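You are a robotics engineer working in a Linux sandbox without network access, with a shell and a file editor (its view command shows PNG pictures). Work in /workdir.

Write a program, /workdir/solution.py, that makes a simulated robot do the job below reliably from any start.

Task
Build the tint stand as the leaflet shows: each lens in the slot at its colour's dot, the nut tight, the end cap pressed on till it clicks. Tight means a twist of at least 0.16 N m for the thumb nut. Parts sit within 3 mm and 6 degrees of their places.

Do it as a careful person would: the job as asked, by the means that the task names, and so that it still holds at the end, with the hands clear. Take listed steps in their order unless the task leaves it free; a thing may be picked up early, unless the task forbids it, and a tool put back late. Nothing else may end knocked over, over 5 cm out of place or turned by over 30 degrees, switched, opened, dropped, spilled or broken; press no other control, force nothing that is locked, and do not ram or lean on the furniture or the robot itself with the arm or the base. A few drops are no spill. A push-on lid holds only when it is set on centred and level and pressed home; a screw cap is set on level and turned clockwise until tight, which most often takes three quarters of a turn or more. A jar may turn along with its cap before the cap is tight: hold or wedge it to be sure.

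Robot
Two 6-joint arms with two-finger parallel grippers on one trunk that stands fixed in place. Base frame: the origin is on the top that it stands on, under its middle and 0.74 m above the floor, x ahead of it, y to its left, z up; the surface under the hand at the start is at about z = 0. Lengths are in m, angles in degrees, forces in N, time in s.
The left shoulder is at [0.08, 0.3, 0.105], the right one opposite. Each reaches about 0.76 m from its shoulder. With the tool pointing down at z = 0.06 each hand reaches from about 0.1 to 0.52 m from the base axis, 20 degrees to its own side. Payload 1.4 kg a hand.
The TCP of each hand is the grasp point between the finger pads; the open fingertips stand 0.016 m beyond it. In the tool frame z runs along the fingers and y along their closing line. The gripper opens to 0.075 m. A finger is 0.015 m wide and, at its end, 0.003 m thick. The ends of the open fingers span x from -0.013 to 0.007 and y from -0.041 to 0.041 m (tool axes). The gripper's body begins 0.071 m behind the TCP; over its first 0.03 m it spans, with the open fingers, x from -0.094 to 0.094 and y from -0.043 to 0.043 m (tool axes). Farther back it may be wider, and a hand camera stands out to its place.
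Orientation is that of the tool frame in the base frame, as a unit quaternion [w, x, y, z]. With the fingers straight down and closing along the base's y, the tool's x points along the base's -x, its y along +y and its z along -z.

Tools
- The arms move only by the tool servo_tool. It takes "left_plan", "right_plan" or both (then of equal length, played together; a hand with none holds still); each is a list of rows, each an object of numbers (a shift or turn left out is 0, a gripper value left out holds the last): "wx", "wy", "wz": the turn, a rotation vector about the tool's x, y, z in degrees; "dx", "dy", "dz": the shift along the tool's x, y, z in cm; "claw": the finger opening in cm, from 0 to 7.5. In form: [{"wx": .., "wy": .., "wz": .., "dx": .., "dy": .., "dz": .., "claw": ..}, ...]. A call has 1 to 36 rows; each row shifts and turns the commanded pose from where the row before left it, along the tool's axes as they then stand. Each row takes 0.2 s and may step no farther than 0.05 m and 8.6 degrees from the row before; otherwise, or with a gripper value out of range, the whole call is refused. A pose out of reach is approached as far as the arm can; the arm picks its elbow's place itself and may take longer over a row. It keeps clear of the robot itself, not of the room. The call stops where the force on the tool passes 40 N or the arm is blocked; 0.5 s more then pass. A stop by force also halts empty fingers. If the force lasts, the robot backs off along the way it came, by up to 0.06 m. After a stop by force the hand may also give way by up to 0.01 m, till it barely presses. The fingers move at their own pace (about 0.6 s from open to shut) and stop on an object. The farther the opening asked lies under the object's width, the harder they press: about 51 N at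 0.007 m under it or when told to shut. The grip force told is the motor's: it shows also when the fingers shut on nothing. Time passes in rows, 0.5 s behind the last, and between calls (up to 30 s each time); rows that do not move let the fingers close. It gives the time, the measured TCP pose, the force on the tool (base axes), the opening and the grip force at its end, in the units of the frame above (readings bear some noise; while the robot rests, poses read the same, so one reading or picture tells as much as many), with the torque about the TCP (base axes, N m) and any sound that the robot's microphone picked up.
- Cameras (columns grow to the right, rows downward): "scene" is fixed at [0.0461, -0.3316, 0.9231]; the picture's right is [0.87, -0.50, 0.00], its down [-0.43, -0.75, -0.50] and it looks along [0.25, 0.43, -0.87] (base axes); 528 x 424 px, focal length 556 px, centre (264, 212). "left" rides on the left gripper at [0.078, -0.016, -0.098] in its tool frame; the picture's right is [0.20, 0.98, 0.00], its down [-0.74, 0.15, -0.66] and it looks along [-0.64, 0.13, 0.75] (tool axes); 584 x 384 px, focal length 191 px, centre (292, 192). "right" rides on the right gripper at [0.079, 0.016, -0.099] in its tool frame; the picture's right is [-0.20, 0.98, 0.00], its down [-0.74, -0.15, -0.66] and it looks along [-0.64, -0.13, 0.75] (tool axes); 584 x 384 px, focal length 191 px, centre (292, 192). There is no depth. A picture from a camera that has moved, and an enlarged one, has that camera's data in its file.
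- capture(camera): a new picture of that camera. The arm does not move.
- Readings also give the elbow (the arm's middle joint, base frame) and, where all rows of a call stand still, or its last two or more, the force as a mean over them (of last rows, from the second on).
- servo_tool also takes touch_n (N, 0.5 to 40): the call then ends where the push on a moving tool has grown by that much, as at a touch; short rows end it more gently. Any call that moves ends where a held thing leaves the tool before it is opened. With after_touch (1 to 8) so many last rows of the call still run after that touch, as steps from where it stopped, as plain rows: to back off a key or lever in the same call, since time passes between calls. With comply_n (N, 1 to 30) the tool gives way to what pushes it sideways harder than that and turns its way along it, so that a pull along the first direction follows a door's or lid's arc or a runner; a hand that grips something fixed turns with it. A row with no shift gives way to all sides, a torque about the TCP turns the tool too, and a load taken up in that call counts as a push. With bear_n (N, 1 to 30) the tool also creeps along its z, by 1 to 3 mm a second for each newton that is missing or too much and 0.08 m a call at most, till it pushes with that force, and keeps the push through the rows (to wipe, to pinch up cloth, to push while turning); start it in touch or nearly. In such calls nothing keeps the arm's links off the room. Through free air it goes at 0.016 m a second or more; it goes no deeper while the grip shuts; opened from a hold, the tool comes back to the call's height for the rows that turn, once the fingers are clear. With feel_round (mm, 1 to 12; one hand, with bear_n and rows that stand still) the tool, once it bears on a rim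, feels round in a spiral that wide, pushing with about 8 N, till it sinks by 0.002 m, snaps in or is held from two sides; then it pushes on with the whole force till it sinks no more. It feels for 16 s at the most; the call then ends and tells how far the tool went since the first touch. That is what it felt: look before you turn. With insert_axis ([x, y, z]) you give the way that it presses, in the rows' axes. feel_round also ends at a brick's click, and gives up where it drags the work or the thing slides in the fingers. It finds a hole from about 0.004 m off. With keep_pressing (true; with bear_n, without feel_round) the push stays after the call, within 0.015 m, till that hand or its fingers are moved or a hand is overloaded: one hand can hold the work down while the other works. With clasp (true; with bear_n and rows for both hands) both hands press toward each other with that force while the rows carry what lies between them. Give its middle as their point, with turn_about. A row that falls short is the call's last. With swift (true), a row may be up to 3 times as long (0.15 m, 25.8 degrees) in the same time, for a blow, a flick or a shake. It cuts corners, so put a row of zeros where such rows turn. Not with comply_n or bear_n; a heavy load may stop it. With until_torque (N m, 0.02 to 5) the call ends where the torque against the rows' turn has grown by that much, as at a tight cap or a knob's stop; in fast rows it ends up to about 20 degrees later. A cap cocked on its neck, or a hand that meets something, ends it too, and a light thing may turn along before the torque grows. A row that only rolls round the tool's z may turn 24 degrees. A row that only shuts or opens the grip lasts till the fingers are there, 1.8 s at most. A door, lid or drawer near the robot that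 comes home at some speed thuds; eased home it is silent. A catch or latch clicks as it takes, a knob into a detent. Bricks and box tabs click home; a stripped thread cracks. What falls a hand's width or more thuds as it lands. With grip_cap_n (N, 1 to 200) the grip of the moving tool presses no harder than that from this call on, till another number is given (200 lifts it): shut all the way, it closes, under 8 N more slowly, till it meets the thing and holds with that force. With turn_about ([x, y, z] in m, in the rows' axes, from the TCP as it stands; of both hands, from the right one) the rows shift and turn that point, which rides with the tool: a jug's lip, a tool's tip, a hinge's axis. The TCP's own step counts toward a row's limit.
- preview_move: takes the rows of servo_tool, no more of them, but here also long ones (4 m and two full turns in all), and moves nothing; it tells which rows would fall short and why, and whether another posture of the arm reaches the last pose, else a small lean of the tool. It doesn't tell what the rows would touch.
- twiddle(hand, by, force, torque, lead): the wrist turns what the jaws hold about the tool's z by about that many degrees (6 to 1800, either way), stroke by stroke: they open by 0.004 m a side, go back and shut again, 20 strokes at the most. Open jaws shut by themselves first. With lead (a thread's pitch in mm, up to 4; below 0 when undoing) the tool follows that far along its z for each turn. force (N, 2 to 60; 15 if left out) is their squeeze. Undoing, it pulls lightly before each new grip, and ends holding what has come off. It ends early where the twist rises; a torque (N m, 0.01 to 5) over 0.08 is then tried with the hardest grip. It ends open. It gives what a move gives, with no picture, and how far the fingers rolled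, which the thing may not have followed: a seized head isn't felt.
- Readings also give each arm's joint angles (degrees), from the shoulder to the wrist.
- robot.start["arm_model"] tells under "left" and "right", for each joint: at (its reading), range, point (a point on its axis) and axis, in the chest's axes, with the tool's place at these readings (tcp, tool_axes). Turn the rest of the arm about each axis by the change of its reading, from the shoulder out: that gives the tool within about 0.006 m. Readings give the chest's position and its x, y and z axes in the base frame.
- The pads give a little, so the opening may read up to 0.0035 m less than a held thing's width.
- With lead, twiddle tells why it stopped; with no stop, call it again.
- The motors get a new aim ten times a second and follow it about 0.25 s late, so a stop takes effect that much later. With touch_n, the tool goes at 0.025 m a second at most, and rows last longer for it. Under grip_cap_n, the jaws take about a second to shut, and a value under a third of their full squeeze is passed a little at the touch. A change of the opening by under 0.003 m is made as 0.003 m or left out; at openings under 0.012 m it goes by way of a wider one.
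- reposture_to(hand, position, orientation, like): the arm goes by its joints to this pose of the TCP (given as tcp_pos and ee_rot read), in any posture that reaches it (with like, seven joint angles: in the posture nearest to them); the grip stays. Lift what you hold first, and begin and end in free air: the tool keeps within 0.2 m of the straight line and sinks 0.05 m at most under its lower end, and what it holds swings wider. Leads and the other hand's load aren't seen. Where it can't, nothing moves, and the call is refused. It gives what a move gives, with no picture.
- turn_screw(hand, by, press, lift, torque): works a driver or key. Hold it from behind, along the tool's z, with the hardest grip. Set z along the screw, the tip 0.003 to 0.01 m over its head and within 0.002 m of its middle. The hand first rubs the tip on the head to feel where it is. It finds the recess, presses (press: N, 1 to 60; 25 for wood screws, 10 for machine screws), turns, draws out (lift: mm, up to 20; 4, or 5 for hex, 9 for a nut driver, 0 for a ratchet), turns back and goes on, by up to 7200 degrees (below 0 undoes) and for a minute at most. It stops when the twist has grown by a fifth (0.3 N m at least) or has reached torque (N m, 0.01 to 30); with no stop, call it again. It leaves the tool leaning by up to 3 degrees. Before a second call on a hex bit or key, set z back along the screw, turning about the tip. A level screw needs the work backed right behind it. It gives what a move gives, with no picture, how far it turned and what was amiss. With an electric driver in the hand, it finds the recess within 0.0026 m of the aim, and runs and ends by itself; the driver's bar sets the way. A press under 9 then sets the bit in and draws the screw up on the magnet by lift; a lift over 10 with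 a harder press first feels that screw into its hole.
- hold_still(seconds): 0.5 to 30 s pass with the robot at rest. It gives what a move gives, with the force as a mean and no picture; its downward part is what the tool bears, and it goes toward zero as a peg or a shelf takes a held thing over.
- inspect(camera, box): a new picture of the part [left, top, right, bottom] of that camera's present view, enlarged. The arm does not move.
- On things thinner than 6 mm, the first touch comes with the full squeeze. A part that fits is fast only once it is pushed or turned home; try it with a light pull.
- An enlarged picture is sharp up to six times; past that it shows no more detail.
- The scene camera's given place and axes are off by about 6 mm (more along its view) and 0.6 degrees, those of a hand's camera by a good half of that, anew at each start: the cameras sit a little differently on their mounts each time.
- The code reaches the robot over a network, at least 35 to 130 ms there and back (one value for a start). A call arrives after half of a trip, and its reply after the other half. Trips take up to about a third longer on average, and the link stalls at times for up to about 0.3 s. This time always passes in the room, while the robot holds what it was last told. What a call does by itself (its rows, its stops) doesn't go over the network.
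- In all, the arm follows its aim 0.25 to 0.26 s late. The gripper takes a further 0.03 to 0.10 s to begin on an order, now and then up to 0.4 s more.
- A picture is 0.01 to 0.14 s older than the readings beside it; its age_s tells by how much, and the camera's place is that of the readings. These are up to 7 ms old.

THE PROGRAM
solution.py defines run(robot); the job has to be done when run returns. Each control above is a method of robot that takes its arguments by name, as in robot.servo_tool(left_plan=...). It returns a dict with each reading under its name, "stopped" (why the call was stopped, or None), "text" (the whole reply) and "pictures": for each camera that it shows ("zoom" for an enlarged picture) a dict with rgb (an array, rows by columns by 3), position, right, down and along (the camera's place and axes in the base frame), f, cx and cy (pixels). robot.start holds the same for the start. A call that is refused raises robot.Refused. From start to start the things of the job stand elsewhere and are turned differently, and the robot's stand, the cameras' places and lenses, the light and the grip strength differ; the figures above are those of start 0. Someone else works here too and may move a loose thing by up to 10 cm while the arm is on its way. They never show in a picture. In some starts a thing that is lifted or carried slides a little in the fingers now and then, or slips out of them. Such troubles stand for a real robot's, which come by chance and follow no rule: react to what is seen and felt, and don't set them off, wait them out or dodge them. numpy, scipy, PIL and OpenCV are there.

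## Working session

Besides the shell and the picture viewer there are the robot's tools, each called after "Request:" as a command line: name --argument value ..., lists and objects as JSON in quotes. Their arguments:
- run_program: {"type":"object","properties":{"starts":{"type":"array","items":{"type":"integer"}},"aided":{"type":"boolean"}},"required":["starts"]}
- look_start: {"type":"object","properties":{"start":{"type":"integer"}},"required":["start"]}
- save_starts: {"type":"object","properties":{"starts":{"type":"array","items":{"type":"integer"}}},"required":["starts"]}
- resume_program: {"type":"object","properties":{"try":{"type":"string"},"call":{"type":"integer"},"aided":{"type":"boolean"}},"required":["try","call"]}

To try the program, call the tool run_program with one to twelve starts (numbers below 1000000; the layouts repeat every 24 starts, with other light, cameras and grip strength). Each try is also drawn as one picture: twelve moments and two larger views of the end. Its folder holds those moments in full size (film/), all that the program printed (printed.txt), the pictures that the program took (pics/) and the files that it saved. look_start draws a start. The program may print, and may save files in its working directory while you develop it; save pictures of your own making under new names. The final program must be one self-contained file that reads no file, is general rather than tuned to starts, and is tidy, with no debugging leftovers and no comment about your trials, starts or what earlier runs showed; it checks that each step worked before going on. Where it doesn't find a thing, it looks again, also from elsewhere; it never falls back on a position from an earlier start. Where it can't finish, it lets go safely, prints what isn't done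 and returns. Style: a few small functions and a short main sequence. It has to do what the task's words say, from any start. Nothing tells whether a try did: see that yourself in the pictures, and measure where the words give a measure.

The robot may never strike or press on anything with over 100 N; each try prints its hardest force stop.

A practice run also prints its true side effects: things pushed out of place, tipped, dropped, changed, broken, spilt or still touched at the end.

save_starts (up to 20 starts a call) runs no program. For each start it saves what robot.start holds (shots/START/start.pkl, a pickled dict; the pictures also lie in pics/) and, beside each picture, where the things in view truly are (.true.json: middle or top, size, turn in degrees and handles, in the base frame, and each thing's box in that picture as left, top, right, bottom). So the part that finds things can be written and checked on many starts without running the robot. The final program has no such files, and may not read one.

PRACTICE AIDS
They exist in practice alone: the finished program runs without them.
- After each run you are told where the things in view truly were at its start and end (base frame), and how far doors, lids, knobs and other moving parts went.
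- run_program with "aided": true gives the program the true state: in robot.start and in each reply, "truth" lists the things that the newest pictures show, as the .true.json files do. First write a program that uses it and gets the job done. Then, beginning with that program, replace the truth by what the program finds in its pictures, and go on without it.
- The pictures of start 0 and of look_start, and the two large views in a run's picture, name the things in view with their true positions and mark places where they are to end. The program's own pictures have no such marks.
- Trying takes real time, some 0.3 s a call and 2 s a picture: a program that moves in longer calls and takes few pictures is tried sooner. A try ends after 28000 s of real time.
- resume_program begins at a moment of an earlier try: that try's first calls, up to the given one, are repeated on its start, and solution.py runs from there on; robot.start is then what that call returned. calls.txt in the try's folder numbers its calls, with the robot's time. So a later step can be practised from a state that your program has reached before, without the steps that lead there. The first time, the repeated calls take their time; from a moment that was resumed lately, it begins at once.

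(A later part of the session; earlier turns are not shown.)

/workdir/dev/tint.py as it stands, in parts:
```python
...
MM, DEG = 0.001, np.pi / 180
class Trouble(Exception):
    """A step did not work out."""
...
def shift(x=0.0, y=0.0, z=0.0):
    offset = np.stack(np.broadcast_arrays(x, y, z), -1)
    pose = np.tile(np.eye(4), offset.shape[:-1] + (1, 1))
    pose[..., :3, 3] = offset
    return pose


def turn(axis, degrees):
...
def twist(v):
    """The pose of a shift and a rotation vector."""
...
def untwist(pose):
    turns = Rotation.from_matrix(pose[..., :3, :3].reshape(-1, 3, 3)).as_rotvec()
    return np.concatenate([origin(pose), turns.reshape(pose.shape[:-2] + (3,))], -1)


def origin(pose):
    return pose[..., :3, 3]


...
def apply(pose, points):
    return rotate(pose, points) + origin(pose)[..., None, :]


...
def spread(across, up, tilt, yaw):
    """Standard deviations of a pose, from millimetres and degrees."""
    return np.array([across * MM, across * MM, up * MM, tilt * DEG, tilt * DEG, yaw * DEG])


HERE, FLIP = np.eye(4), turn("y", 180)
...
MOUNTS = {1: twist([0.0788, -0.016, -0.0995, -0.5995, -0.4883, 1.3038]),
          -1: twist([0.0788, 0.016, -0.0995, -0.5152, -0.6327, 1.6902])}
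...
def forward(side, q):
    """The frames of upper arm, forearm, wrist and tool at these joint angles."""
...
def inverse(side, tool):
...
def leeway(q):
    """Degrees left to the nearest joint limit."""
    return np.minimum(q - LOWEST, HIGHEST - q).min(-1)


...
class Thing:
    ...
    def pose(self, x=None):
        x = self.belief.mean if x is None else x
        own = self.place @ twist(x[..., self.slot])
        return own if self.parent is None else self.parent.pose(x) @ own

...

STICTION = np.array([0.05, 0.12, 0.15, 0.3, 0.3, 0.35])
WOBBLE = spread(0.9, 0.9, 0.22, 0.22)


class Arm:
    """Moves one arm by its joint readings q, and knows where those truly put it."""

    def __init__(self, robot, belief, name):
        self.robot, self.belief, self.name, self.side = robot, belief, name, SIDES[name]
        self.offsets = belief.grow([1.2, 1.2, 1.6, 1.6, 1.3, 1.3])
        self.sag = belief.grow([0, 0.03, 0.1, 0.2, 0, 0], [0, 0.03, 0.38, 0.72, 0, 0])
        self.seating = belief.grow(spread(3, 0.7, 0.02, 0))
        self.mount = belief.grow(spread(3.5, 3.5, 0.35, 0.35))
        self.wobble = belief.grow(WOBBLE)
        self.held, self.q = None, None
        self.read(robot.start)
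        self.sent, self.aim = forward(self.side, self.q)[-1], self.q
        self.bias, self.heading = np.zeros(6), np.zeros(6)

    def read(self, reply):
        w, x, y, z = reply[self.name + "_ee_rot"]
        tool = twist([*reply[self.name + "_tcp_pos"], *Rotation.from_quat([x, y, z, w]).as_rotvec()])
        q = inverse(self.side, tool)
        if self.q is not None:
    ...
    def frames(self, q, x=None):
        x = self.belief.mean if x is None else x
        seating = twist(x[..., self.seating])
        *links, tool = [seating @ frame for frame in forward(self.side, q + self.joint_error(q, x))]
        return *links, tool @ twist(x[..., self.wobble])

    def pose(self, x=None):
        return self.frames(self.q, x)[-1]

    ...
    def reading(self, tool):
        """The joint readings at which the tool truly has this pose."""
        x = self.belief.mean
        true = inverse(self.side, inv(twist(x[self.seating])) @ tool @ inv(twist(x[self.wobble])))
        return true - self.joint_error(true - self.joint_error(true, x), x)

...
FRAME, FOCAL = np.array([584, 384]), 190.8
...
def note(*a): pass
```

```bash
cd /workdir && cat dev/bench.py dev/build.py dev/mot.py && cat dev/exp.py && sed -n 1,80p dev/exp2.py; cat solution.py | head -80
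```

```text
import sys,pickle,time,os; sys.path.insert(0,'/workdir/dev'); os.system('python /workdir/dev/build.py') if __name__=='__main__' else 0
import tint; from tint import *
from truth12 import TRUE
from vis import sheet
np.set_printoptions(precision=3,suppress=True,linewidth=200)
class Fake:
    def __init__(s,i):
        s.S=pickle.load(open(f'/workdir/runs/031_start{i}/survey.pkl','rb')); s.L=pickle.load(open(f'/workdir/runs/031_start{i}/log.pkl','rb')); s.start=s.S[0]['r']; s.n=0; s.fixed=None
    def at(s,k):
        s.d=s.S[k]; T=[t['rgb'] for t in s.d['tiles']]; s.M=np.vstack([np.hstack(T[3*i:3*i+3]) for i in range(3)]); s.fixed=None
    def capture(s,camera): s.n+=1; return {'pictures':{camera:s.d['full']}}
    def inspect(s,camera,box):
        s.n+=1
        if s.fixed: return {'pictures':{'zoom':s.fixed}}
        z=584/(box[2]-box[0]); k=3/z
        M=s.M if k<1.3 else cv2.GaussianBlur(s.M,(0,0),.4*k)
        A=np.array([[k,0,3*box[0]+k/2-.5],[0,k,3*box[1]+k/2-.5]])
        im=cv2.warpAffine(M,A,(584,384),flags=cv2.INTER_CUBIC|cv2.WARP_INVERSE_MAP)
        if k<.9: im=np.clip(im+np.random.normal(0,1.5,im.shape),0,255).astype(np.uint8)
        return {'pictures':{'zoom':dict(rgb=im,f=190.75*z,cx=(292-box[0])*z,cy=(192-box[1])*z)}}
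IM=[]; V=False
def draw(scene,picture,thing,x,text,img=None):
    im=picture.rgb.copy() if img is None else img
    e=scene.visible_edges(picture,thing,x); u=picture.pixels(apply(inv(picture.arm.camera(x))@thing.pose(x),e[:,:3]))
    for a in u.round().astype(int): cv2.circle(im,tuple(a.tolist()),1,(0,255,0),-1)
    cv2.putText(im,text,(4,20),0,.7,(255,0,0),2); return im
_fit=Scene.fit
def fit(scene,picture,thing):
    q,x,P=_fit(scene,picture,thing)
    if V: print('   fit',thing,q and round(q,2),origin(thing.pose(x)))
    if q is not None: IM.append((thing.kind,q,draw(scene,picture,thing,x,'%s %.2f'%(thing,q))))
    return q,x,P
Scene.fit=fit
def yaw(T): return np.degrees(np.arctan2(T[1,0],T[0,0]))
def wrap(a): return (a+180)%360-180
def survey(i):
    R=Fake(i); sc=Scene(R); t=time.time()
    for k in range(6):
        R.at(k); arm=sc.arms[k//3]
        if k%3==0:
            for p in R.L[k//3*2:k//3*2+2]:
                R.fixed=p; arm.read(p['r']); calibrate_mount(sc,arm)
            R.fixed=None
        for a in sc.arms: a.read(R.d['r'])
        if V: print('pose',k)
        scan(sc,arm)
    miss=[t.kind for t in sc.things if t.place is None]
    out=[]
    for kind,tr in zip(['stand','large tier','small tier','collar'],TRUE[i]):
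        T=sc.all(kind)[0]
        if T.place is not None: out.append(((origin(T.pose())[:2]-tr[:2])*1000).round().astype(int).tolist()+([int(round(wrap(yaw(T.pose())-tr[2]+90)))] if 'tier' in kind else []))
    if 'rack' not in miss: name_lenses(sc)
    print(i,'pics',R.n,'t %.0f'%(time.time()-t),'miss',miss,out,''.join((l.colour or '?')[:3]+' ' for l in sc.all('lens')))
    return sc
if __name__=='__main__':
    a=sys.argv[1:]
    if 'v' in a: V=True; tint.note=lambda *a:print('   ',*a)
    for i in [int(k) for k in a if k.isdigit()]: sc=survey(i)
    kinds=[k for k in a if not k.isdigit() and k!='v']
    ims=[m for k,q,m in IM if q>.42 and (not kinds or any(n in k for n in kinds))][:30]
    if ims: sheet(ims,6 if len(ims)>12 else 4,'/workdir/pics/m2.png',.5 if len(ims)>12 else .75)
import glob,re,sys
def source(dev=True):
    s=''.join(open(f).read() for f in sorted(glob.glob('/workdir/src/[a-z]_*.py')))
    if not dev: s=re.sub(r'(?m)^ *note\(.*\)\n','',s)
    return s
if __name__=='__main__':
    open('/workdir/dev/tint.py','w').write(source()+'\ndef note(*a): pass\n')
from kin import *
import pickle
np.set_printoptions(precision=4,suppress=True,linewidth=170)
class Bot:
    def __init__(s,robot):
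        s.robot=robot; s.r=robot.start; s.log=[]
        s.cmd={h:read_pose(s.r,h) for h in SIDE}
    def T(s,h): return read_pose(s.r,h)
    def q(s,h): return joints(s.r,h)
    def rows(s,h,poses,claw=None):
        out=[];T=s.cmd[h]
        for P in poses:
            D=inv(T)@P; w=deg(logr(D[:3,:3])); d=D[:3,3]*100
            row=dict(zip(['wx','wy','wz','dx','dy','dz'],map(float,np.r_[w,d])))
            if claw is not None: row['claw']=claw*100
            out.append(row);T=P
        return out
    def play(s,h,poses,claw=None,**kw):
        for i in range(0,len(poses),36):
            part=poses[i:i+36]
            s.r=s.robot.servo_tool(**{h+'_plan':s.rows(h,part,claw)},**kw)
            if s.r['stopped'] or 'out of reach' in s.r['text']:
                print('  STOP',s.r['stopped'],[l for l in s.r['text'].split('\n') if 'reach' in l])
                s.cmd[h]=s.T(h)
                if 'limit' in str(s.r['stopped']) or 'blocked' in str(s.r['stopped']): raise RuntimeError('hit')
                return False
            s.cmd[h]=part[-1]
        return True
    def line(s,h,T,step=0.04,turn=8,**kw):
        A=s.cmd[h]; w=logr(A[:3,:3].T@T[:3,:3]); d=T[:3,3]-A[:3,3]
        n=max(1,int(np.ceil(max(np.linalg.norm(d)/step,deg(np.linalg.norm(w))/turn))))
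        return s.play(h,[pose(A[:3,:3]@rotv(w*k/n),A[:3,3]+d*k/n) for k in range(1,n+1)],**kw)
    def jmove(s,h,T,**kw):
        a=ik(h,s.cmd[h]);b=ik(h,T)
        assert margin(b)>0,(b,)
        n=1
        while True:
            P=[s.cmd[h]]+[fk(h,a+(b-a)*k/n) for k in range(1,n+1)]
            if all(np.linalg.norm(x[:3,3]-y[:3,3])<0.045 and deg(np.linalg.norm(logr(x[:3,:3].T@y[:3,:3])))<8.3 for x,y in zip(P,P[1:])): break
            n+=1
        return s.play(h,P[1:],**kw)
    def grip(s,h,w,**kw):
        s.r=s.robot.servo_tool(**{h+'_plan':[{'claw':w*100}]},**kw); return s.r[h+'_grip_width']
    def pic(s,cam,box=None,tag=''):
        r=s.robot.capture(camera=cam) if box is None else s.robot.inspect(camera=cam,box=[float(b) for b in box])
        p=next(iter(r['pictures'].values()))
        p=dict(p,tag=tag,cam=cam,r={k:v for k,v in s.r.items() if k not in('pictures','text','arm_model')},cmd=dict(s.cmd),truth=r.get('truth'))
        s.log.append(p); return p
    def save(s): pickle.dump(s.log,open('log.pkl','wb'))
def proj(p,X):
    d=(np.asarray(X)-p['position'])@np.c_[p['right'],p['down'],p['along']]
    return d[...,:2]/d[...,2:]*p['f']+[p['cx'],p['cy']]
def box_at(p,X,rad_m):
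    u=proj(p,X); h=rad_m*p['f']/((np.asarray(X)-p['position'])@p['along'])
    H,W=p['rgb'].shape[:2]; w=h*W/H
    h=min(h,H/2); w=h*W/H; u=np.clip(u,[w,h],[W-w,H-h])
    return [max(0,u[0]-w),max(0,u[1]-h),min(W,u[0]+w),min(H,u[1]+h)]
def watchdog(sec):
    import threading,os,signal,sys
    def boom(*a): raise TimeoutError('watchdog')
    try: signal.signal(signal.SIGALRM,boom); signal.alarm(int(sec))
    except ValueError: print('no alarm')
    t=threading.Timer(sec+30,lambda:(sys.stdout.flush(),os._exit(3))); t.daemon=True; t.start()
def view(C):
    return dict(position=C[:3,3],right=C[:3,0],down=C[:3,1],along=C[:3,2],f=190.8,cx=292,cy=192,rgb=np.zeros((384,584)))
from mot import *
CAL={'left':dict(off=np.array([0.71,-0.67,-1.39,-2.27,-0.75,1.72]),sag=np.array([0,0.03,0.48,0.69,0,0]),cam=pose(rotv(rad([.04,.1,-.1])),[.0028,.0061,.0004]),w=np.array([.0069,.0003,.0003])),
 'right':dict(off=np.array([-0.06,-0.03,-1.81,0.43,0.27,-0.71]),sag=np.array([0,0.02,0.33,0.79,0,0]),cam=pose(rotv(rad([-.13,-.03,.11])),[-.00273,.0024,-.0032]),w=np.array([.0002,-.0004,.0007]))}
class X(Bot):
    def true(s,h,T=None):
        q=ik(h,s.T(h) if T is None else T); c=CAL[h]
        return pose(None,-c['w'])@fk(h,q+c['off']+c['sag']*gravity(h,q))
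    def want(s,h,T):
        c=CAL[h]; q=ik(h,pose(None,c['w'])@T)
        return fk(h,q-c['off']-c['sag']*gravity(h,q))
    def go(s,h,T,**k): return s.jmove(h,s.want(h,T),**k)
    def lin(s,h,T,**k): return s.line(h,s.want(h,T),**k)
    def fine(s,h,T,n=3):
        for i in range(n):
            E=inv(s.true(h))@T
            if np.linalg.norm(E[:3,3])<0.0007: break
            s.line(h,s.cmd[h]@pose(rotv(0.7*logr(E[:3,:3])),0.8*E[:3,3]))
    def say(s,h,tag):
        extra=[l for l in s.r['text'].split('\n') if not l.startswith(('left_','right_','time','chest')) and 'joints allow' not in l]
        print(tag,'t',s.r['time'],'p',(s.true(h)[:3,3]*1000).round(1),'F',s.r[h+'_wrist_force'],'M',s.r[h+'_ft_torque'],'w',s.r[h+'_grip_width'],s.r[h+'_finger_force'],extra)
    def look(s,h,X,r): return s.pic(h,box_at(view(s.true(h)@CAM[h]@CAL[h]['cam']),X,r))
    def tru(s,*names):
        for t in s.log[-1]['truth']:
            if any(n in t['name'] for n in names): print('   ',t['name'],t['centre'],t['yaw'],t['tilt'],t['foot_top_z'])
    def hold(s,t=0.6): s.r=s.robot.hold_still(seconds=t)
def az_of(h,p): return deg(np.arctan2(p[1]-base(h)[1],p[0]-base(h)[0]))
def up(T,dz): return pose(None,[0,0,dz])@T
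def at(R,X,off=(0,0,0)): return pose(R,np.array(X)-R@np.array(off))
from exp import *
S=np.array([0.198,-0.064,0])
class Y(X):
    def lift(b):
        for h in SIDE:
            p=b.T(h)[:3,3]
            b.jmove(h,pose(tool_rot(az_of(h,p),-30),[p[0],p[1],0.28]))
            b.park(h)
    def park(b,h): b.jmove(h,fk(h,np.array([SIDE[h]*35,-12,86,84,0,0])))
    def pick(b,h,G,claw,cap=200,hov=0.06):
        b.go(h,pose(G[:3,:3]@ry(0),[G[0,3],G[1,3],0.16 if margin(ik(h,up(G,0.16-G[2,3])))>3 else 0.12]),claw=claw)
        b.lin(h,up(G,0.03)); b.fine(h,up(G,0.03)); b.lin(h,G,step=0.015); b.fine(h,G); b.grip(h,0,grip_cap_n=cap); b.say(h,'grip')
        b.lin(h,up(G,hov))
    def thing(b,name,near):
        c=[t for t in b.log[-1]['truth'] if name in t['name']]
        return min(c,key=lambda t:np.linalg.norm(np.array(t['centre'][:2])-near[:2])) if c else None
    def show(b,h,name,X,r=0.05):
        b.look(h,X,r); t=b.thing(name,X); print('   ',name,t and (t['centre'],t['yaw'],t['tilt'],t['foot_top_z'])); return t
    def about(b,h,P,a,dz=0):
        return pose(None,P+[0,0,dz])@pose(rz(a))@pose(None,-P)@b.cmd[h]
    def feel(b,h,mm,n,rows=3,**k):
        ax=b.true(h)[:3,:3].T@[0,0,-1]; t=b.r['time']
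        b.r=b.robot.servo_tool(**{h+'_plan':[{'dz':0}]*rows},bear_n=n,feel_round=mm,insert_axis=ax.tolist(),**k); b.say(h,'feel %.1fs'%(b.r['time']-t)); b.cmd[h]=b.T(h)
    def settle(b,h,T):
        A=b.cmd[h]; b.play(h,[pose(A[:3,:3]@rotv(logr(A[:3,:3].T@T[:3,:3])*k),A[:3,3]+(T-A)[:3,3]*k) for k in (.25,.5,.75,1,1,1,1,1)])
    def reach(b,h,Tr,n=4):
        qd=ik(h,Tr); out=[]
        for i in range(n):
            q=ik(h,b.T(h)); qc=ik(h,b.cmd[h]); e=qd-q
            E=inv(b.T(h))@Tr; out.append((round(np.linalg.norm(E[:3,3])*1000,1),round(deg(np.linalg.norm(logr(E[:3,:3]))),1)))
            if out[-1][0]<0.5 and out[-1][1]<0.4: break
            b.settle(h,fk(h,qc+e))
        print('    reach',[tuple(map(float,o)) for o in out])
def about_tab(H,v):
    x,y,z,p,r=v; t=np.array([0,0,0.043])
    return H@pose(None,t+np.array([x,y,z])/1000)@pose(ry(-p)@rx(r))@pose(None,-t)
def ramp(H,keys):
    out=[]
    for (a,_),(c,n) in zip(keys,keys[1:]): out+=[about_tab(H,np.array(a)+(np.array(c)-a)*k/n) for k in range(1,n+1)]
    return out
def carry(b,h,name,P,da,claw,cap,hgt,zc):
    off=(-0.003,0,0.006); P=np.array(P); a=az_of(h,S)
    G=at(tool_rot(az_of(h,P)+da[0],-28),P,off); b.pick(h,G,claw,cap,0.09)
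    b.go(h,at(tool_rot(az_of(h,P),-28),[min(P[0],0.35),P[1],0.25],off))
    G=at(tool_rot(a+da[1],-28),S+[0,0,0.199+0.006+P[2]],off)
    b.go(h,up(G,0.02)); b.lin(h,G)
    for i in range(2):
        b.settle(h,b.cmd[h]); t=b.show(h,name,S+[0,0,0.2+zc],0.015)
        if t and t['centre'][2]>0.19: b.settle(h,pose(None,np.r_[S[:2]-t['centre'][:2],0.203+zc-t['centre'][2]])@b.cmd[h])
    b.show(h,name,S+[0,0,0.2],0.02)
def drop(b,h,name,claw):
    b.line(h,up(b.cmd[h],-0.04),step=0.005); b.say(h,'down'); b.grip(h,claw); b.say(h,'open'); b.lin(h,pose(b.true(h)[:3,:3],S+[0,0,0.26]),step=0.02); b.show(h,name,S+[0,0,0.12],0.08)
import sys; sys.path.insert(0,'/workdir/dev')
from exp2 import *
def run(robot):
    watchdog(900)
    b=Y(robot); out=[]
    def shot(h,tiles=True):
        b.hold(0.8); r={k:v for k,v in b.r.items() if k not in('pictures','text','arm_model')}
        c=robot.capture(camera=h); p=c['pictures'][h]; d=dict(h=h,r=r,full=p,keys=list(c))
        if tiles:
            d['tiles']=[]
            for i in range(3):
                for j in range(3):
                    c=robot.inspect(camera=h,box=[j*584/3,i*128.,(j+1)*584/3,(i+1)*128.]); d['tiles'].append(c['pictures']['zoom'])
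        out.append(d)
    try:
        for h in SIDE:
            p=b.T(h)[:3,3]; b.jmove(h,pose(tool_rot(az_of(h,p),-30),[p[0],p[1],0.28])); b.jmove(h,fk(h,np.array([SIDE[h]*50,-12,86,84,0,0])))
        for h in SIDE:
            s=SIDE[h]
            for k,(a,e,f) in enumerate([(50,-35,105),(-5,-35,105),(-5,35,-105)]):
                b.jmove(h,fk(h,np.array([s*a,-12,86,84,s*e,s*f])))
                if k==0:
                    for w in (.075,.035):
                        b.grip(h,w); b.hold(.5); b.pic(h,[146,120,438,312],'fingers')
                    b.grip(h,0)
                shot(h)
            b.jmove(h,fk(h,np.array([s*50,-12,86,84,0,0])))
    finally:
        b.save(); pickle.dump(out,open('survey.pkl','wb'))
```

View /workdir/start0/pics/000_scene.png

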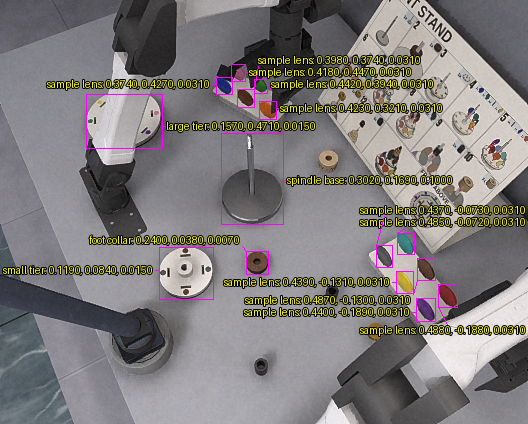

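```bash
cd /workdir && for r in 026 027 028 029 030; do echo == $r; ls runs/${r}_start11 | tr '\n' ' '; echo; cut -c1-170 runs/${r}_start11/printed.txt | head -24; done; head -8 runs/030_start11/calls.txt | cut -c1-150; head -12 runs/031_start0/calls.txt | cut -c1-120; cat dev/truth12.py | head -30
```

```text
== 026
calls.txt film film.png log.pkl pics printed.txt solution.py 
    lens ([0.144, -0.086, 0.067], 106.0, 1, [0.042, 0.093])
trial 0 0 0 tier 16.0
    1 [ 1.5 -0.8 -6.3] [ 3.4 -6.8  0.8] [0.6, 4.1, 2.2]
    2 [ 0.6 -1.   2.1] [ 3.7 -7.3  0.7] [-0.8, 2.1, 13.2]
    3 [ 1.2 -0.5  2.1] [ 4.5 -8.4  0.5] [-0.3, 2.6, 15.4]
    4 [ 1.7 -0.4  3.8] [ 1.2 -0.3 -0. ] [-0.6, 0.1, 13.1]
    5 [ 2.9 -0.5  5.3] [0.9 0.3 0.2] [-0.7, 1.1, 23.8]
    lens ([0.144, -0.08, 0.066], 106.0, 2, [0.04, 0.091])
    lens ([0.144, -0.079, 0.073], 106.0, 2, [0.048, 0.099])
trial 1.2 0 0 tier 16.0
    1 [ 1.3 -0.9 -6.8] [ 3.6 -6.8  0.9] [0.1, 4.5, 1.5]
    2 [ 0.9 -0.7  1. ] [ 3.6 -7.3  0.9] [-0.9, 2.3, 12.1]
    3 [1.1 0.1 1.3] [ 4.7 -8.5  0.5] [-0.3, 1.4, 16.9]
    4 [ 2.3 -0.2  3.2] [ 1.3 -0.1  0.2] [-0.3, 0.2, 19.8]
    5 [4.2 0.7 5.2] [1.  0.6 0.2] [-1.7, 0.2, 24.1]
    lens ([0.143, -0.083, 0.066], 106.0, 2, [0.04, 0.091])
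    lens ([0.143, -0.081, 0.073], 106.0, 2, [0.047, 0.099])
trial 0 1.2 0 tier 17.0
    1 [ 0.8 -1.3 -6.7] [ 3.7 -7.1  1. ] [-0.3, 3.3, 1.6]
    2 [ 0.7 -0.9  0.5] [ 3.7 -7.4  0.8] [-0.6, 2.0, 14.7]
    3 [ 1.5 -0.1  1. ] [ 4.7 -8.7  0.6] [-1.0, 1.1, 20.7]
    4 [ 2.7 -0.4  2.6] [ 1.2 -0.1  0.2] [-0.6, 1.2, 21.8]
    5 [4.4 0.6 5.2] [1.  0.7 0.3] [-0.3, 1.5, 25.3]
    lens ([0.142, -0.082, 0.066], 107.0, 2, [0.04, 0.091])
== 027
calls.txt d.pkl film film.png pics printed.txt solution.py 
== 028
calls.txt film film.png log.pkl pics printed.txt solution.py 
{'name': 'tier spacer', 'centre': [0.379, -0.09, 0.014], 'size': [0.022, 0.022, 0.028], 'yaw': 113.0, 'tilt': 0, 'foot_top_z': [0.0, 0.028]}
grip t 101.8 p [377.1 -92.   24.6] F [-0.3, 1.3, 2.8] M [-0.04, 0.11, -0.02] w 0.0206 32.5 []
    spacer ([0.198, -0.07, 0.215], 137.0, 2, [0.201, 0.23])
    spacer ([0.197, -0.065, 0.217], 138.0, 1, [0.202, 0.231])
    spacer ([0.197, -0.064, 0.217], 138.0, 1, [0.202, 0.231])
feel 12.6s t 128.1 p [195.2 -63.6 148.4] F [0.9, 0.6, 1.4] M [-0.08, 0.03, 0.02] w 0.0206 32.5 []
open t 128.9 p [196.9 -62.9 148.8] F [0.0, 1.7, 0.6] M [-0.06, 0.0, 0.01] w 0.0346 0.0 []
    spacer ([0.198, -0.064, 0.072], 138.0, 0, [0.058, 0.086])
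grip t 143.5 p [ 234.3 -330.    28.4] F [-7.1, -0.4, 16.8] M [-0.17, -0.24, 0.01] w 0.0272 54.4 []
    small ([0.198, -0.066, 0.214], 10.0, 4, [0.195, 0.232])
    small ([0.201, -0.061, 0.218], 10.0, 4, [0.199, 0.236])
    small ([0.2, -0.064, 0.219], 10.0, 4, [0.2, 0.237])
feel 21.0s t 180.4 p [191.3 -75.1 199.2] F [4.8, 6.9, 6.1] M [-0.03, 0.08, 0.02] w 0.0272 54.0 ['the right tool went since the first touch: [-0.0017, -0.0016, -0.0006]']
open t 181.4 p [176.3 -94.  190. ] F [1.3, -0.1, 2.5] M [0.06, -0.06, 0.03] w 0.0452 0.1 []
    small ([0.198, -0.064, 0.101], 17.0, 0, [0.086, 0.116])
grip t 199.6 p [ 355.3 -102.2   16.6] F [-14.6, -8.4, 20.1] M [-0.09, 0.27, 0.1] w 0.0 14.7 []
    spacer ([0.198, -0.064, 0.072], 138.0, 0, [0.058, 0.086])
  STOP None ['right hand out of reach, approached as far as the arm can: row 2 (row 2: joint 4 at its end (1 is at the shoulder); short by 0.022 m and 0.0 degrees)']
    spacer ([0.198, -0.064, 0.072], 138.0, 0, [0.058, 0.086])
  STOP None ['right hand out of reach, approached as far as the arm can: row 1 (row 1: joint 4 at its end (1 is at the shoulder); short by 0.035 m and 0.0 degrees)']
    spacer ([0.198, -0.064, 0.072], 138.0, 0, [0.058, 0.086])
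feel 24.7s t 235.3 p [184.8 -83.9 186.1] F [-0.7, -1.4, 1.3] M [0.02, -0.07, -0.01] w 0.0 15.5 ['the right tool went since the first touch: [0.0002, -0.0002, -0.0006]']
open t 236.3 p [185.6 -82.9 186.2] F [-2.4, -2.3, -3.7] M [-0.11, -0.02, -0.06] w 0.035 0.1 []
    spacer ([0.198, -0.064, 0.072], 138.0, 0, [0.058, 0.086])
== 029
calls.txt film film.png log.pkl pics printed.txt solution.py 
grip t 197.9 p [ 423.6 -429.    22. ] F [-0.2, -0.1, -0.3] M [-0.01, 0.03, 0.01] w 0.0206 32.1 []
    spacer ([0.198, -0.064, 0.072], 138.0, 0, [0.058, 0.086])
    spacer ([0.198, -0.064, 0.072], 138.0, 0, [0.058, 0.086])
    spacer ([0.198, -0.064, 0.072], 138.0, 0, [0.058, 0.086])
  STOP stopped in row 9 (right hand): the force on the tool passed its limit at 40 N (the readings are from after the stop); the commanded pose is now the measured one []
Traceback (most recent call last):
  File "solution.py", line 7, in run
    carry(b,h,'spacer',[0.429,-0.43,0.02],(0,0),0.05,40,.028,.014); drop(b,h,'spacer',0.035); b.park(h)
                                                                    ~~~~^^^^^^^^^^^^^^^^^^^^
  File "/workdir/dev/exp2.py", line 52, in drop
    b.line(h,up(b.cmd[h],-0.04),step=0.005); b.say(h,'down'); b.grip(h,claw); b.say(h,'open'); b.lin(h,pose(b.true(h)[:3,:3],S+[0,0,0.26]),step=0.02); b.show(h,name,S+[0,
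    ~~~~~~^^^^^^^^^^^^^^^^^^^^^^^^^^^^^^^^^
  File "/workdir/dev/mot.py", line 32, in line
    return s.play(h,[pose(A[:3,:3]@rotv(w*k/n),A[:3,3]+d*k/n) for k in range(1,n+1)],**kw)
           ~~~~~~^^^^^^^^^^^^^^^^^^^^^^^^^^^^^^^^^^^^^^^^^^^^^^^^^^^^^^^^^^^^^^^^^^^^^^^^^
  File "/workdir/dev/mot.py", line 25, in play
    if 'limit' in str(s.r['stopped']) or 'blocked' in str(s.r['stopped']): raise RuntimeError('hit')
                                                                           ^^^^^^^^^^^^^^^^^^^^^^^^^
RuntimeError: hit
== 030
calls.txt film film.png log.pkl pics printed.txt solution.py 
1 1.4 s servo_tool
2 3.2 s servo_tool
3 4.6 s servo_tool
4 6.3 s servo_tool
5 8.7 s servo_tool
6 9.8 s hold_still
7 9.9 s inspect
8 10.0 s inspect
1 1.6 s servo_tool
2 3.7 s servo_tool
3 5.1 s servo_tool
4 7.0 s servo_tool
5 10.4 s servo_tool
6 11.2 s servo_tool
7 12.2 s hold_still
8 12.2 s inspect
9 13.4 s servo_tool
10 14.5 s hold_still
11 14.5 s inspect
12 15.5 s servo_tool
# x,y,yaw of stand, large tier, small tier; collar xy
TRUE={0:[(.302,.169,143),(.157,.471,115),(.119,.084,65),(.24,.038)],1:[(.35,-.125,56),(.249,.206,-17),(.18,-.348,78),(.366,.015)],
2:[(.177,.187,80),(.283,.43,94),(.43,.147,-129),(.232,.07)],3:[(.295,-.071,-3),(.259,.164,-15),(.184,-.31,13),(.319,-.29)],
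4:[(.253,-.028,-26),(.234,.218,-138),(.198,-.206,-34),(.208,-.376)],5:[(.285,-.073,59),(.28,.214,-112),(.192,-.251,53),(.477,-.02)],
6:[(.203,-.056,-89),(.226,.14,67),(.179,-.222,14),(.129,-.403)],7:[(.217,-.013,15),(.264,.174,86),(.285,-.171,-102),(.438,-.128)],
8:[(.317,.211,-124),(.159,.534,165),(.255,-.008,79),(.444,.258)],9:[(.442,-.181,-167),(.252,.135,-68),(.163,-.091,-62),(.61,-.396)],
10:[(.313,.17,-77),(.142,.069,176),(.264,-.104,-137),(.319,.042)],11:[(.198,-.064,13),(.216,.155,-27),(.23,-.33,-124),(.562,-.278)]}
```

```bash
cd /workdir && python - <<'E'
s=open('src/c_move.py').read()
s=s.replace('''STICTION = np.array([0.05, 0.12, 0.15, 0.3, 0.3, 0.35])
WOBBLE = spread(0.9, 0.9, 0.22, 0.22)
''','''STICTION = np.array([0.05, 0.12, 0.15, 0.3, 0.3, 0.35])
WOBBLE = spread(0.9, 0.9, 0.22, 0.22)
ROW_KEYS, ROW_UNITS = ("dx", "dy", "dz", "wx", "wy", "wz"), np.repeat([100, 1 / DEG], 3)
STRIDE, SWING = 0.04, 7 * DEG


def eased(count):
    share = np.linspace(0, 1, int(1.5 * count) + 3)[1:, None]
    return share * share * (3 - 2 * share)


def glide(side, start, end):
    """Rows of joint angles that go evenly from one posture to another."""
    tools = forward(side, np.linspace(start, end, 11))[-1]
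    steps = norm(untwist(inv(tools[:-1]) @ tools[1:]).reshape(-1, 2, 3), axis=2)
    return start + (end - start) * eased(10 * (steps / [STRIDE, SWING]).max())


def straight(start, end, stride):
    """Rows of poses that go straight from one pose to another."""
    step = untwist(inv(start) @ end)
    return start @ twist(step * eased(max(norm(step[:3]) / stride, norm(step[3:]) / SWING)))
''')
s=s.replace('''        self.sent, self.aim = forward(self.side, self.q)[-1], self.q
        self.bias, self.heading = np.zeros(6), np.zeros(6)
''','''        self.restart()

    def restart(self):
        """The commanded pose is the measured one now."""
        self.sent, self.aim = forward(self.side, self.q)[-1], self.q
        self.bias, self.heading = np.zeros(6), np.zeros(6)
''')
s+='''
    def row(self, q):
        """The servo row that brings the readings to q, making up for the joints' friction."""
        self.heading = np.clip(self.heading + (q - self.aim) / 0.1, -1, 1)
        command = forward(self.side, q + self.bias + STICTION * self.heading)[-1]
        step = untwist(inv(self.sent) @ command) * ROW_UNITS
        self.sent, self.aim = command, q
        return dict(zip(ROW_KEYS, step.tolist()))

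    def play(self, path, rest=3, **options):
        """Runs through rows of joint readings; tells whether one of the options ended that early."""
        path = np.vstack([path] + [path[-1]] * rest)
        for first in range(0, len(path), 36):
            rows = [self.row(q) for q in path[first:first + 36]]
            self.read(self.robot.servo_tool(**{self.name + "_plan": rows}, **options))
            stopped = self.reply["stopped"]
            if stopped or "out of reach" in self.reply["text"]:
                note("stop", self.reply["text"])
                self.restart()
                if not options or not stopped or "limit" in stopped:
                    raise Trouble(f"the {self.name} arm was stopped: {stopped or 'out of reach'}")
                return True
        return False

    def rebase(self):
        """Takes the lag that is left in free air for the joints' bias."""
        self.bias, self.aim = self.bias + self.aim - self.q, self.q

    def push(self, *tools, stride=0.006):
        """Goes straight through these true poses, whatever it touches; gives how far short it ends."""
        tools = [self.frames(self.aim)[-1], *tools]
        self.play(self.reading(np.vstack([straight(a, b, stride) for a, b in zip(tools, tools[1:])])))
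        return origin(tools[-1]) - origin(self.pose())

    def reach(self, tool, stride=0.02, within=1 * MM):
        """Goes straight to a true pose in free air."""
        for _ in range(4):
            short = self.push(tool, stride=stride)
            self.rebase()
            if norm(short) < within:
                break

    def grip(self, width, force=200):
        self.read(self.robot.servo_tool(**{self.name + "_plan": [{"claw": 100 * width}]}, grip_cap_n=force))

    def tool_for(self, pose):
        """The tool's pose that brings the held thing to this pose."""
        return pose @ inv(self.held.pose()) @ self.pose()
'''
open('src/c_move.py','w').write(s)
E
cat > /tmp/azr.py <<'E'
import sys; sys.path.insert(0,'/workdir/dev')
from tint import *
TIP=shift(0.002,0,0.0145)
az=np.arange(-180,180,5.)
for r in (.15,.2,.25,.3,.35,.4,.45,.5,.55,.6):
    out=[]
    for z in (.01,.09,.125,.18,.21,.235):
        T=shift(.06+r,.3,z)@turn('z',az)@turn('y',-28)@FLIP@inv(TIP)
        ok=leeway(inverse(1,T))>3
        out.append('%4d..%-4d'%(az[ok].min(),az[ok].max()) if ok.any() else '    -     ')
    print(r,*out)
E
python dev/build.py && python /tmp/azr.py
```

```text
0.15  -95..95    -90..90    -70..70    -40..40    -20..20       -     
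0.2 -100..100  -100..100   -85..85    -55..55    -40..40    -25..25  
0.25 -100..100  -100..100   -90..90    -65..65    -50..50    -35..35  
0.3 -100..100  -100..100   -90..90    -65..65    -55..55    -40..40  
0.35 -105..105  -100..100   -85..85    -65..65    -50..50    -40..40  
0.4 -105..105   -90..90    -80..80    -60..60    -45..45    -30..30  
0.45 -105..105   -80..80    -70..70    -45..45    -25..25       -     
0.5  -85..85    -65..65    -50..50     -5..5        -          -     
0.55  -55..55    -25..25       -          -          -          -     
0.6     -          -          -          -          -          -     
```

```bash
cd /workdir && cat > /tmp/park.py <<'E'
import sys; sys.path.insert(0,'/workdir/dev')
from tint import *
np.set_printoptions(precision=3,suppress=True,linewidth=200)
for q in [(50,-12,86,84,-35,105),(-5,-12,86,84,-35,105),(-5,-12,86,84,35,-105),(5,-20,100,80,35,-100),(0,-25,105,80,30,-90),(10,-25,105,80,30,-100),(10,-25,105,80,20,-100),(10,-25,105,80,-30,100),(10,-25,105,80,-20,100),(10,-25,100,80,-15,100)]:
    T=forward(1,np.array(q,float))[-1]; C=T@MOUNTS[1]
    pts=np.array([[x,y,z] for x,y in((.17,0),(.27,0)) for z in (0,.24)])
    p=apply(inv(C),pts); u=p[:,:2]/p[:,2:]*FOCAL+FRAME/2
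    tip=apply(inv(C),origin(T)[None]); 
    print(q,'tcp',origin(T),'cam',origin(C),'look',C[:3,2],u.round().astype(int).tolist(),(tip[:,:2]/tip[:,2:]*FOCAL+FRAME/2).round())
E
python /tmp/park.py
```

```text
(50, -12, 86, 84, -35, 105) tcp [0.33  0.419 0.32 ] cam [0.323 0.408 0.448] look [ 0.017  0.095 -0.995] [[517, 197], [815, 209], [501, 153], [774, 100]] [[292. 185.]]
(-5, -12, 86, 84, -35, 105) tcp [0.312 0.147 0.32 ] cam [0.299 0.147 0.448] look [ 0.088  0.041 -0.995] [[385, 143], [478, 85], [341, 132], [378, 62]] [[292. 185.]]
(-5, -12, 86, 84, 35, -105) tcp [0.335 0.407 0.32 ] cam [0.292 0.419 0.441] look [ 0.327 -0.134 -0.936] [[198, 368], [171, 581], [243, 349], [263, 514]] [[292. 185.]]
(5, -20, 100, 80, 35, -100) tcp [0.279 0.45  0.283] cam [0.233 0.455 0.402] look [ 0.366 -0.074 -0.928] [[168, 393], [98, 700], [221, 379], [223, 613]] [[292. 185.]]
(0, -25, 105, 80, 30, -90) tcp [0.266 0.421 0.262] cam [0.208 0.44  0.374] look [ 0.458 -0.18  -0.87 ] [[158, 356], [111, 610], [211, 342], [224, 531]] [[292. 185.]]
(10, -25, 105, 80, 30, -100) tcp [0.249 0.456 0.264] cam [0.201 0.468 0.382] look [ 0.382 -0.127 -0.916] [[171, 374], [112, 648], [222, 364], [225, 579]] [[292. 185.]]
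(10, -25, 105, 80, 20, -100) tcp [0.26  0.434 0.246] cam [0.21  0.468 0.359] look [ 0.395 -0.295 -0.87 ] [[182, 329], [151, 525], [228, 320], [238, 480]] [[292. 185.]]
(10, -25, 105, 80, -30, 100) tcp [0.291 0.218 0.264] cam [0.28  0.201 0.39 ] look [ 0.072  0.166 -0.983] [[430, 102], [673, -51], [380, 77], [503, -119]] [[292. 185.]]
(10, -25, 105, 80, -20, 100) tcp [0.294 0.242 0.246] cam [0.287 0.204 0.368] look [ 0.03   0.326 -0.945] [[480, 57], [1137, -307], [421, 22], [794, -470]] [[292. 185.]]
(10, -25, 100, 80, -15, 100) tcp [0.302 0.257 0.266] cam [0.288 0.207 0.384] look [ 0.084  0.415 -0.906] [[533, 41], [1651, -529], [466, 3], [1022, -648]] [[292. 185.]]
```

```bash
cd /workdir && sed -i 's/^for q in .*/for q in [(0,-12,86,84,0,-90),(0,-12,86,84,0,-105),(10,-12,86,84,-10,-105),(10,-20,95,84,-10,-100),(15,-20,95,84,0,-105),(10,-25,100,84,0,-95),(10,-25,95,84,0,-95),(5,-25,95,84,10,-95),(0,-25,95,84,10,-90)]:/' /tmp/park.py && python /tmp/park.py
```

```text
(0, -12, 86, 84, 0, -90) tcp [0.334 0.344 0.266] cam [0.282 0.423 0.352] look [ 0.406 -0.643 -0.649] [[159, 229], [146, 351], [205, 222], [215, 326]] [[292. 185.]]
(0, -12, 86, 84, 0, -105) tcp [0.345 0.343 0.27 ] cam [0.312 0.423 0.364] look [ 0.247 -0.656 -0.713] [[200, 246], [203, 357], [237, 233], [259, 330]] [[292. 185.]]
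(10, -12, 86, 84, -10, -105) tcp [0.34  0.363 0.265] cam [0.297 0.453 0.345] look [ 0.332 -0.73  -0.597] [[178, 227], [181, 333], [218, 217], [236, 310]] [[292. 185.]]
(10, -20, 95, 84, -10, -100) tcp [0.3   0.356 0.248] cam [0.251 0.446 0.326] look [ 0.375 -0.723 -0.58 ] [[183, 219], [186, 328], [225, 212], [242, 308]] [[292. 185.]]
(15, -20, 95, 84, 0, -105) tcp [0.288 0.405 0.254] cam [0.237 0.475 0.349] look [ 0.397 -0.573 -0.718] [[186, 260], [181, 380], [227, 252], [241, 356]] [[292. 185.]]
(10, -25, 100, 84, 0, -95) tcp [0.268 0.381 0.243] cam [0.211 0.452 0.332] look [ 0.45  -0.583 -0.677] [[179, 246], [172, 370], [222, 240], [235, 346]] [[292. 185.]]
(10, -25, 95, 84, 0, -95) tcp [0.276 0.383 0.27 ] cam [0.211 0.452 0.356] look [ 0.507 -0.573 -0.644] [[165, 245], [165, 363], [209, 237], [228, 335]] [[292. 185.]]
(5, -25, 95, 84, 10, -95) tcp [0.275 0.391 0.279] cam [0.213 0.447 0.376] look [ 0.487 -0.471 -0.736] [[172, 274], [170, 403], [215, 263], [237, 368]] [[292. 185.]]
(0, -25, 95, 84, 10, -90) tcp [0.279 0.372 0.278] cam [0.216 0.433 0.371] look [ 0.494 -0.502 -0.71 ] [[168, 263], [169, 390], [213, 253], [236, 356]] [[292. 185.]]
```

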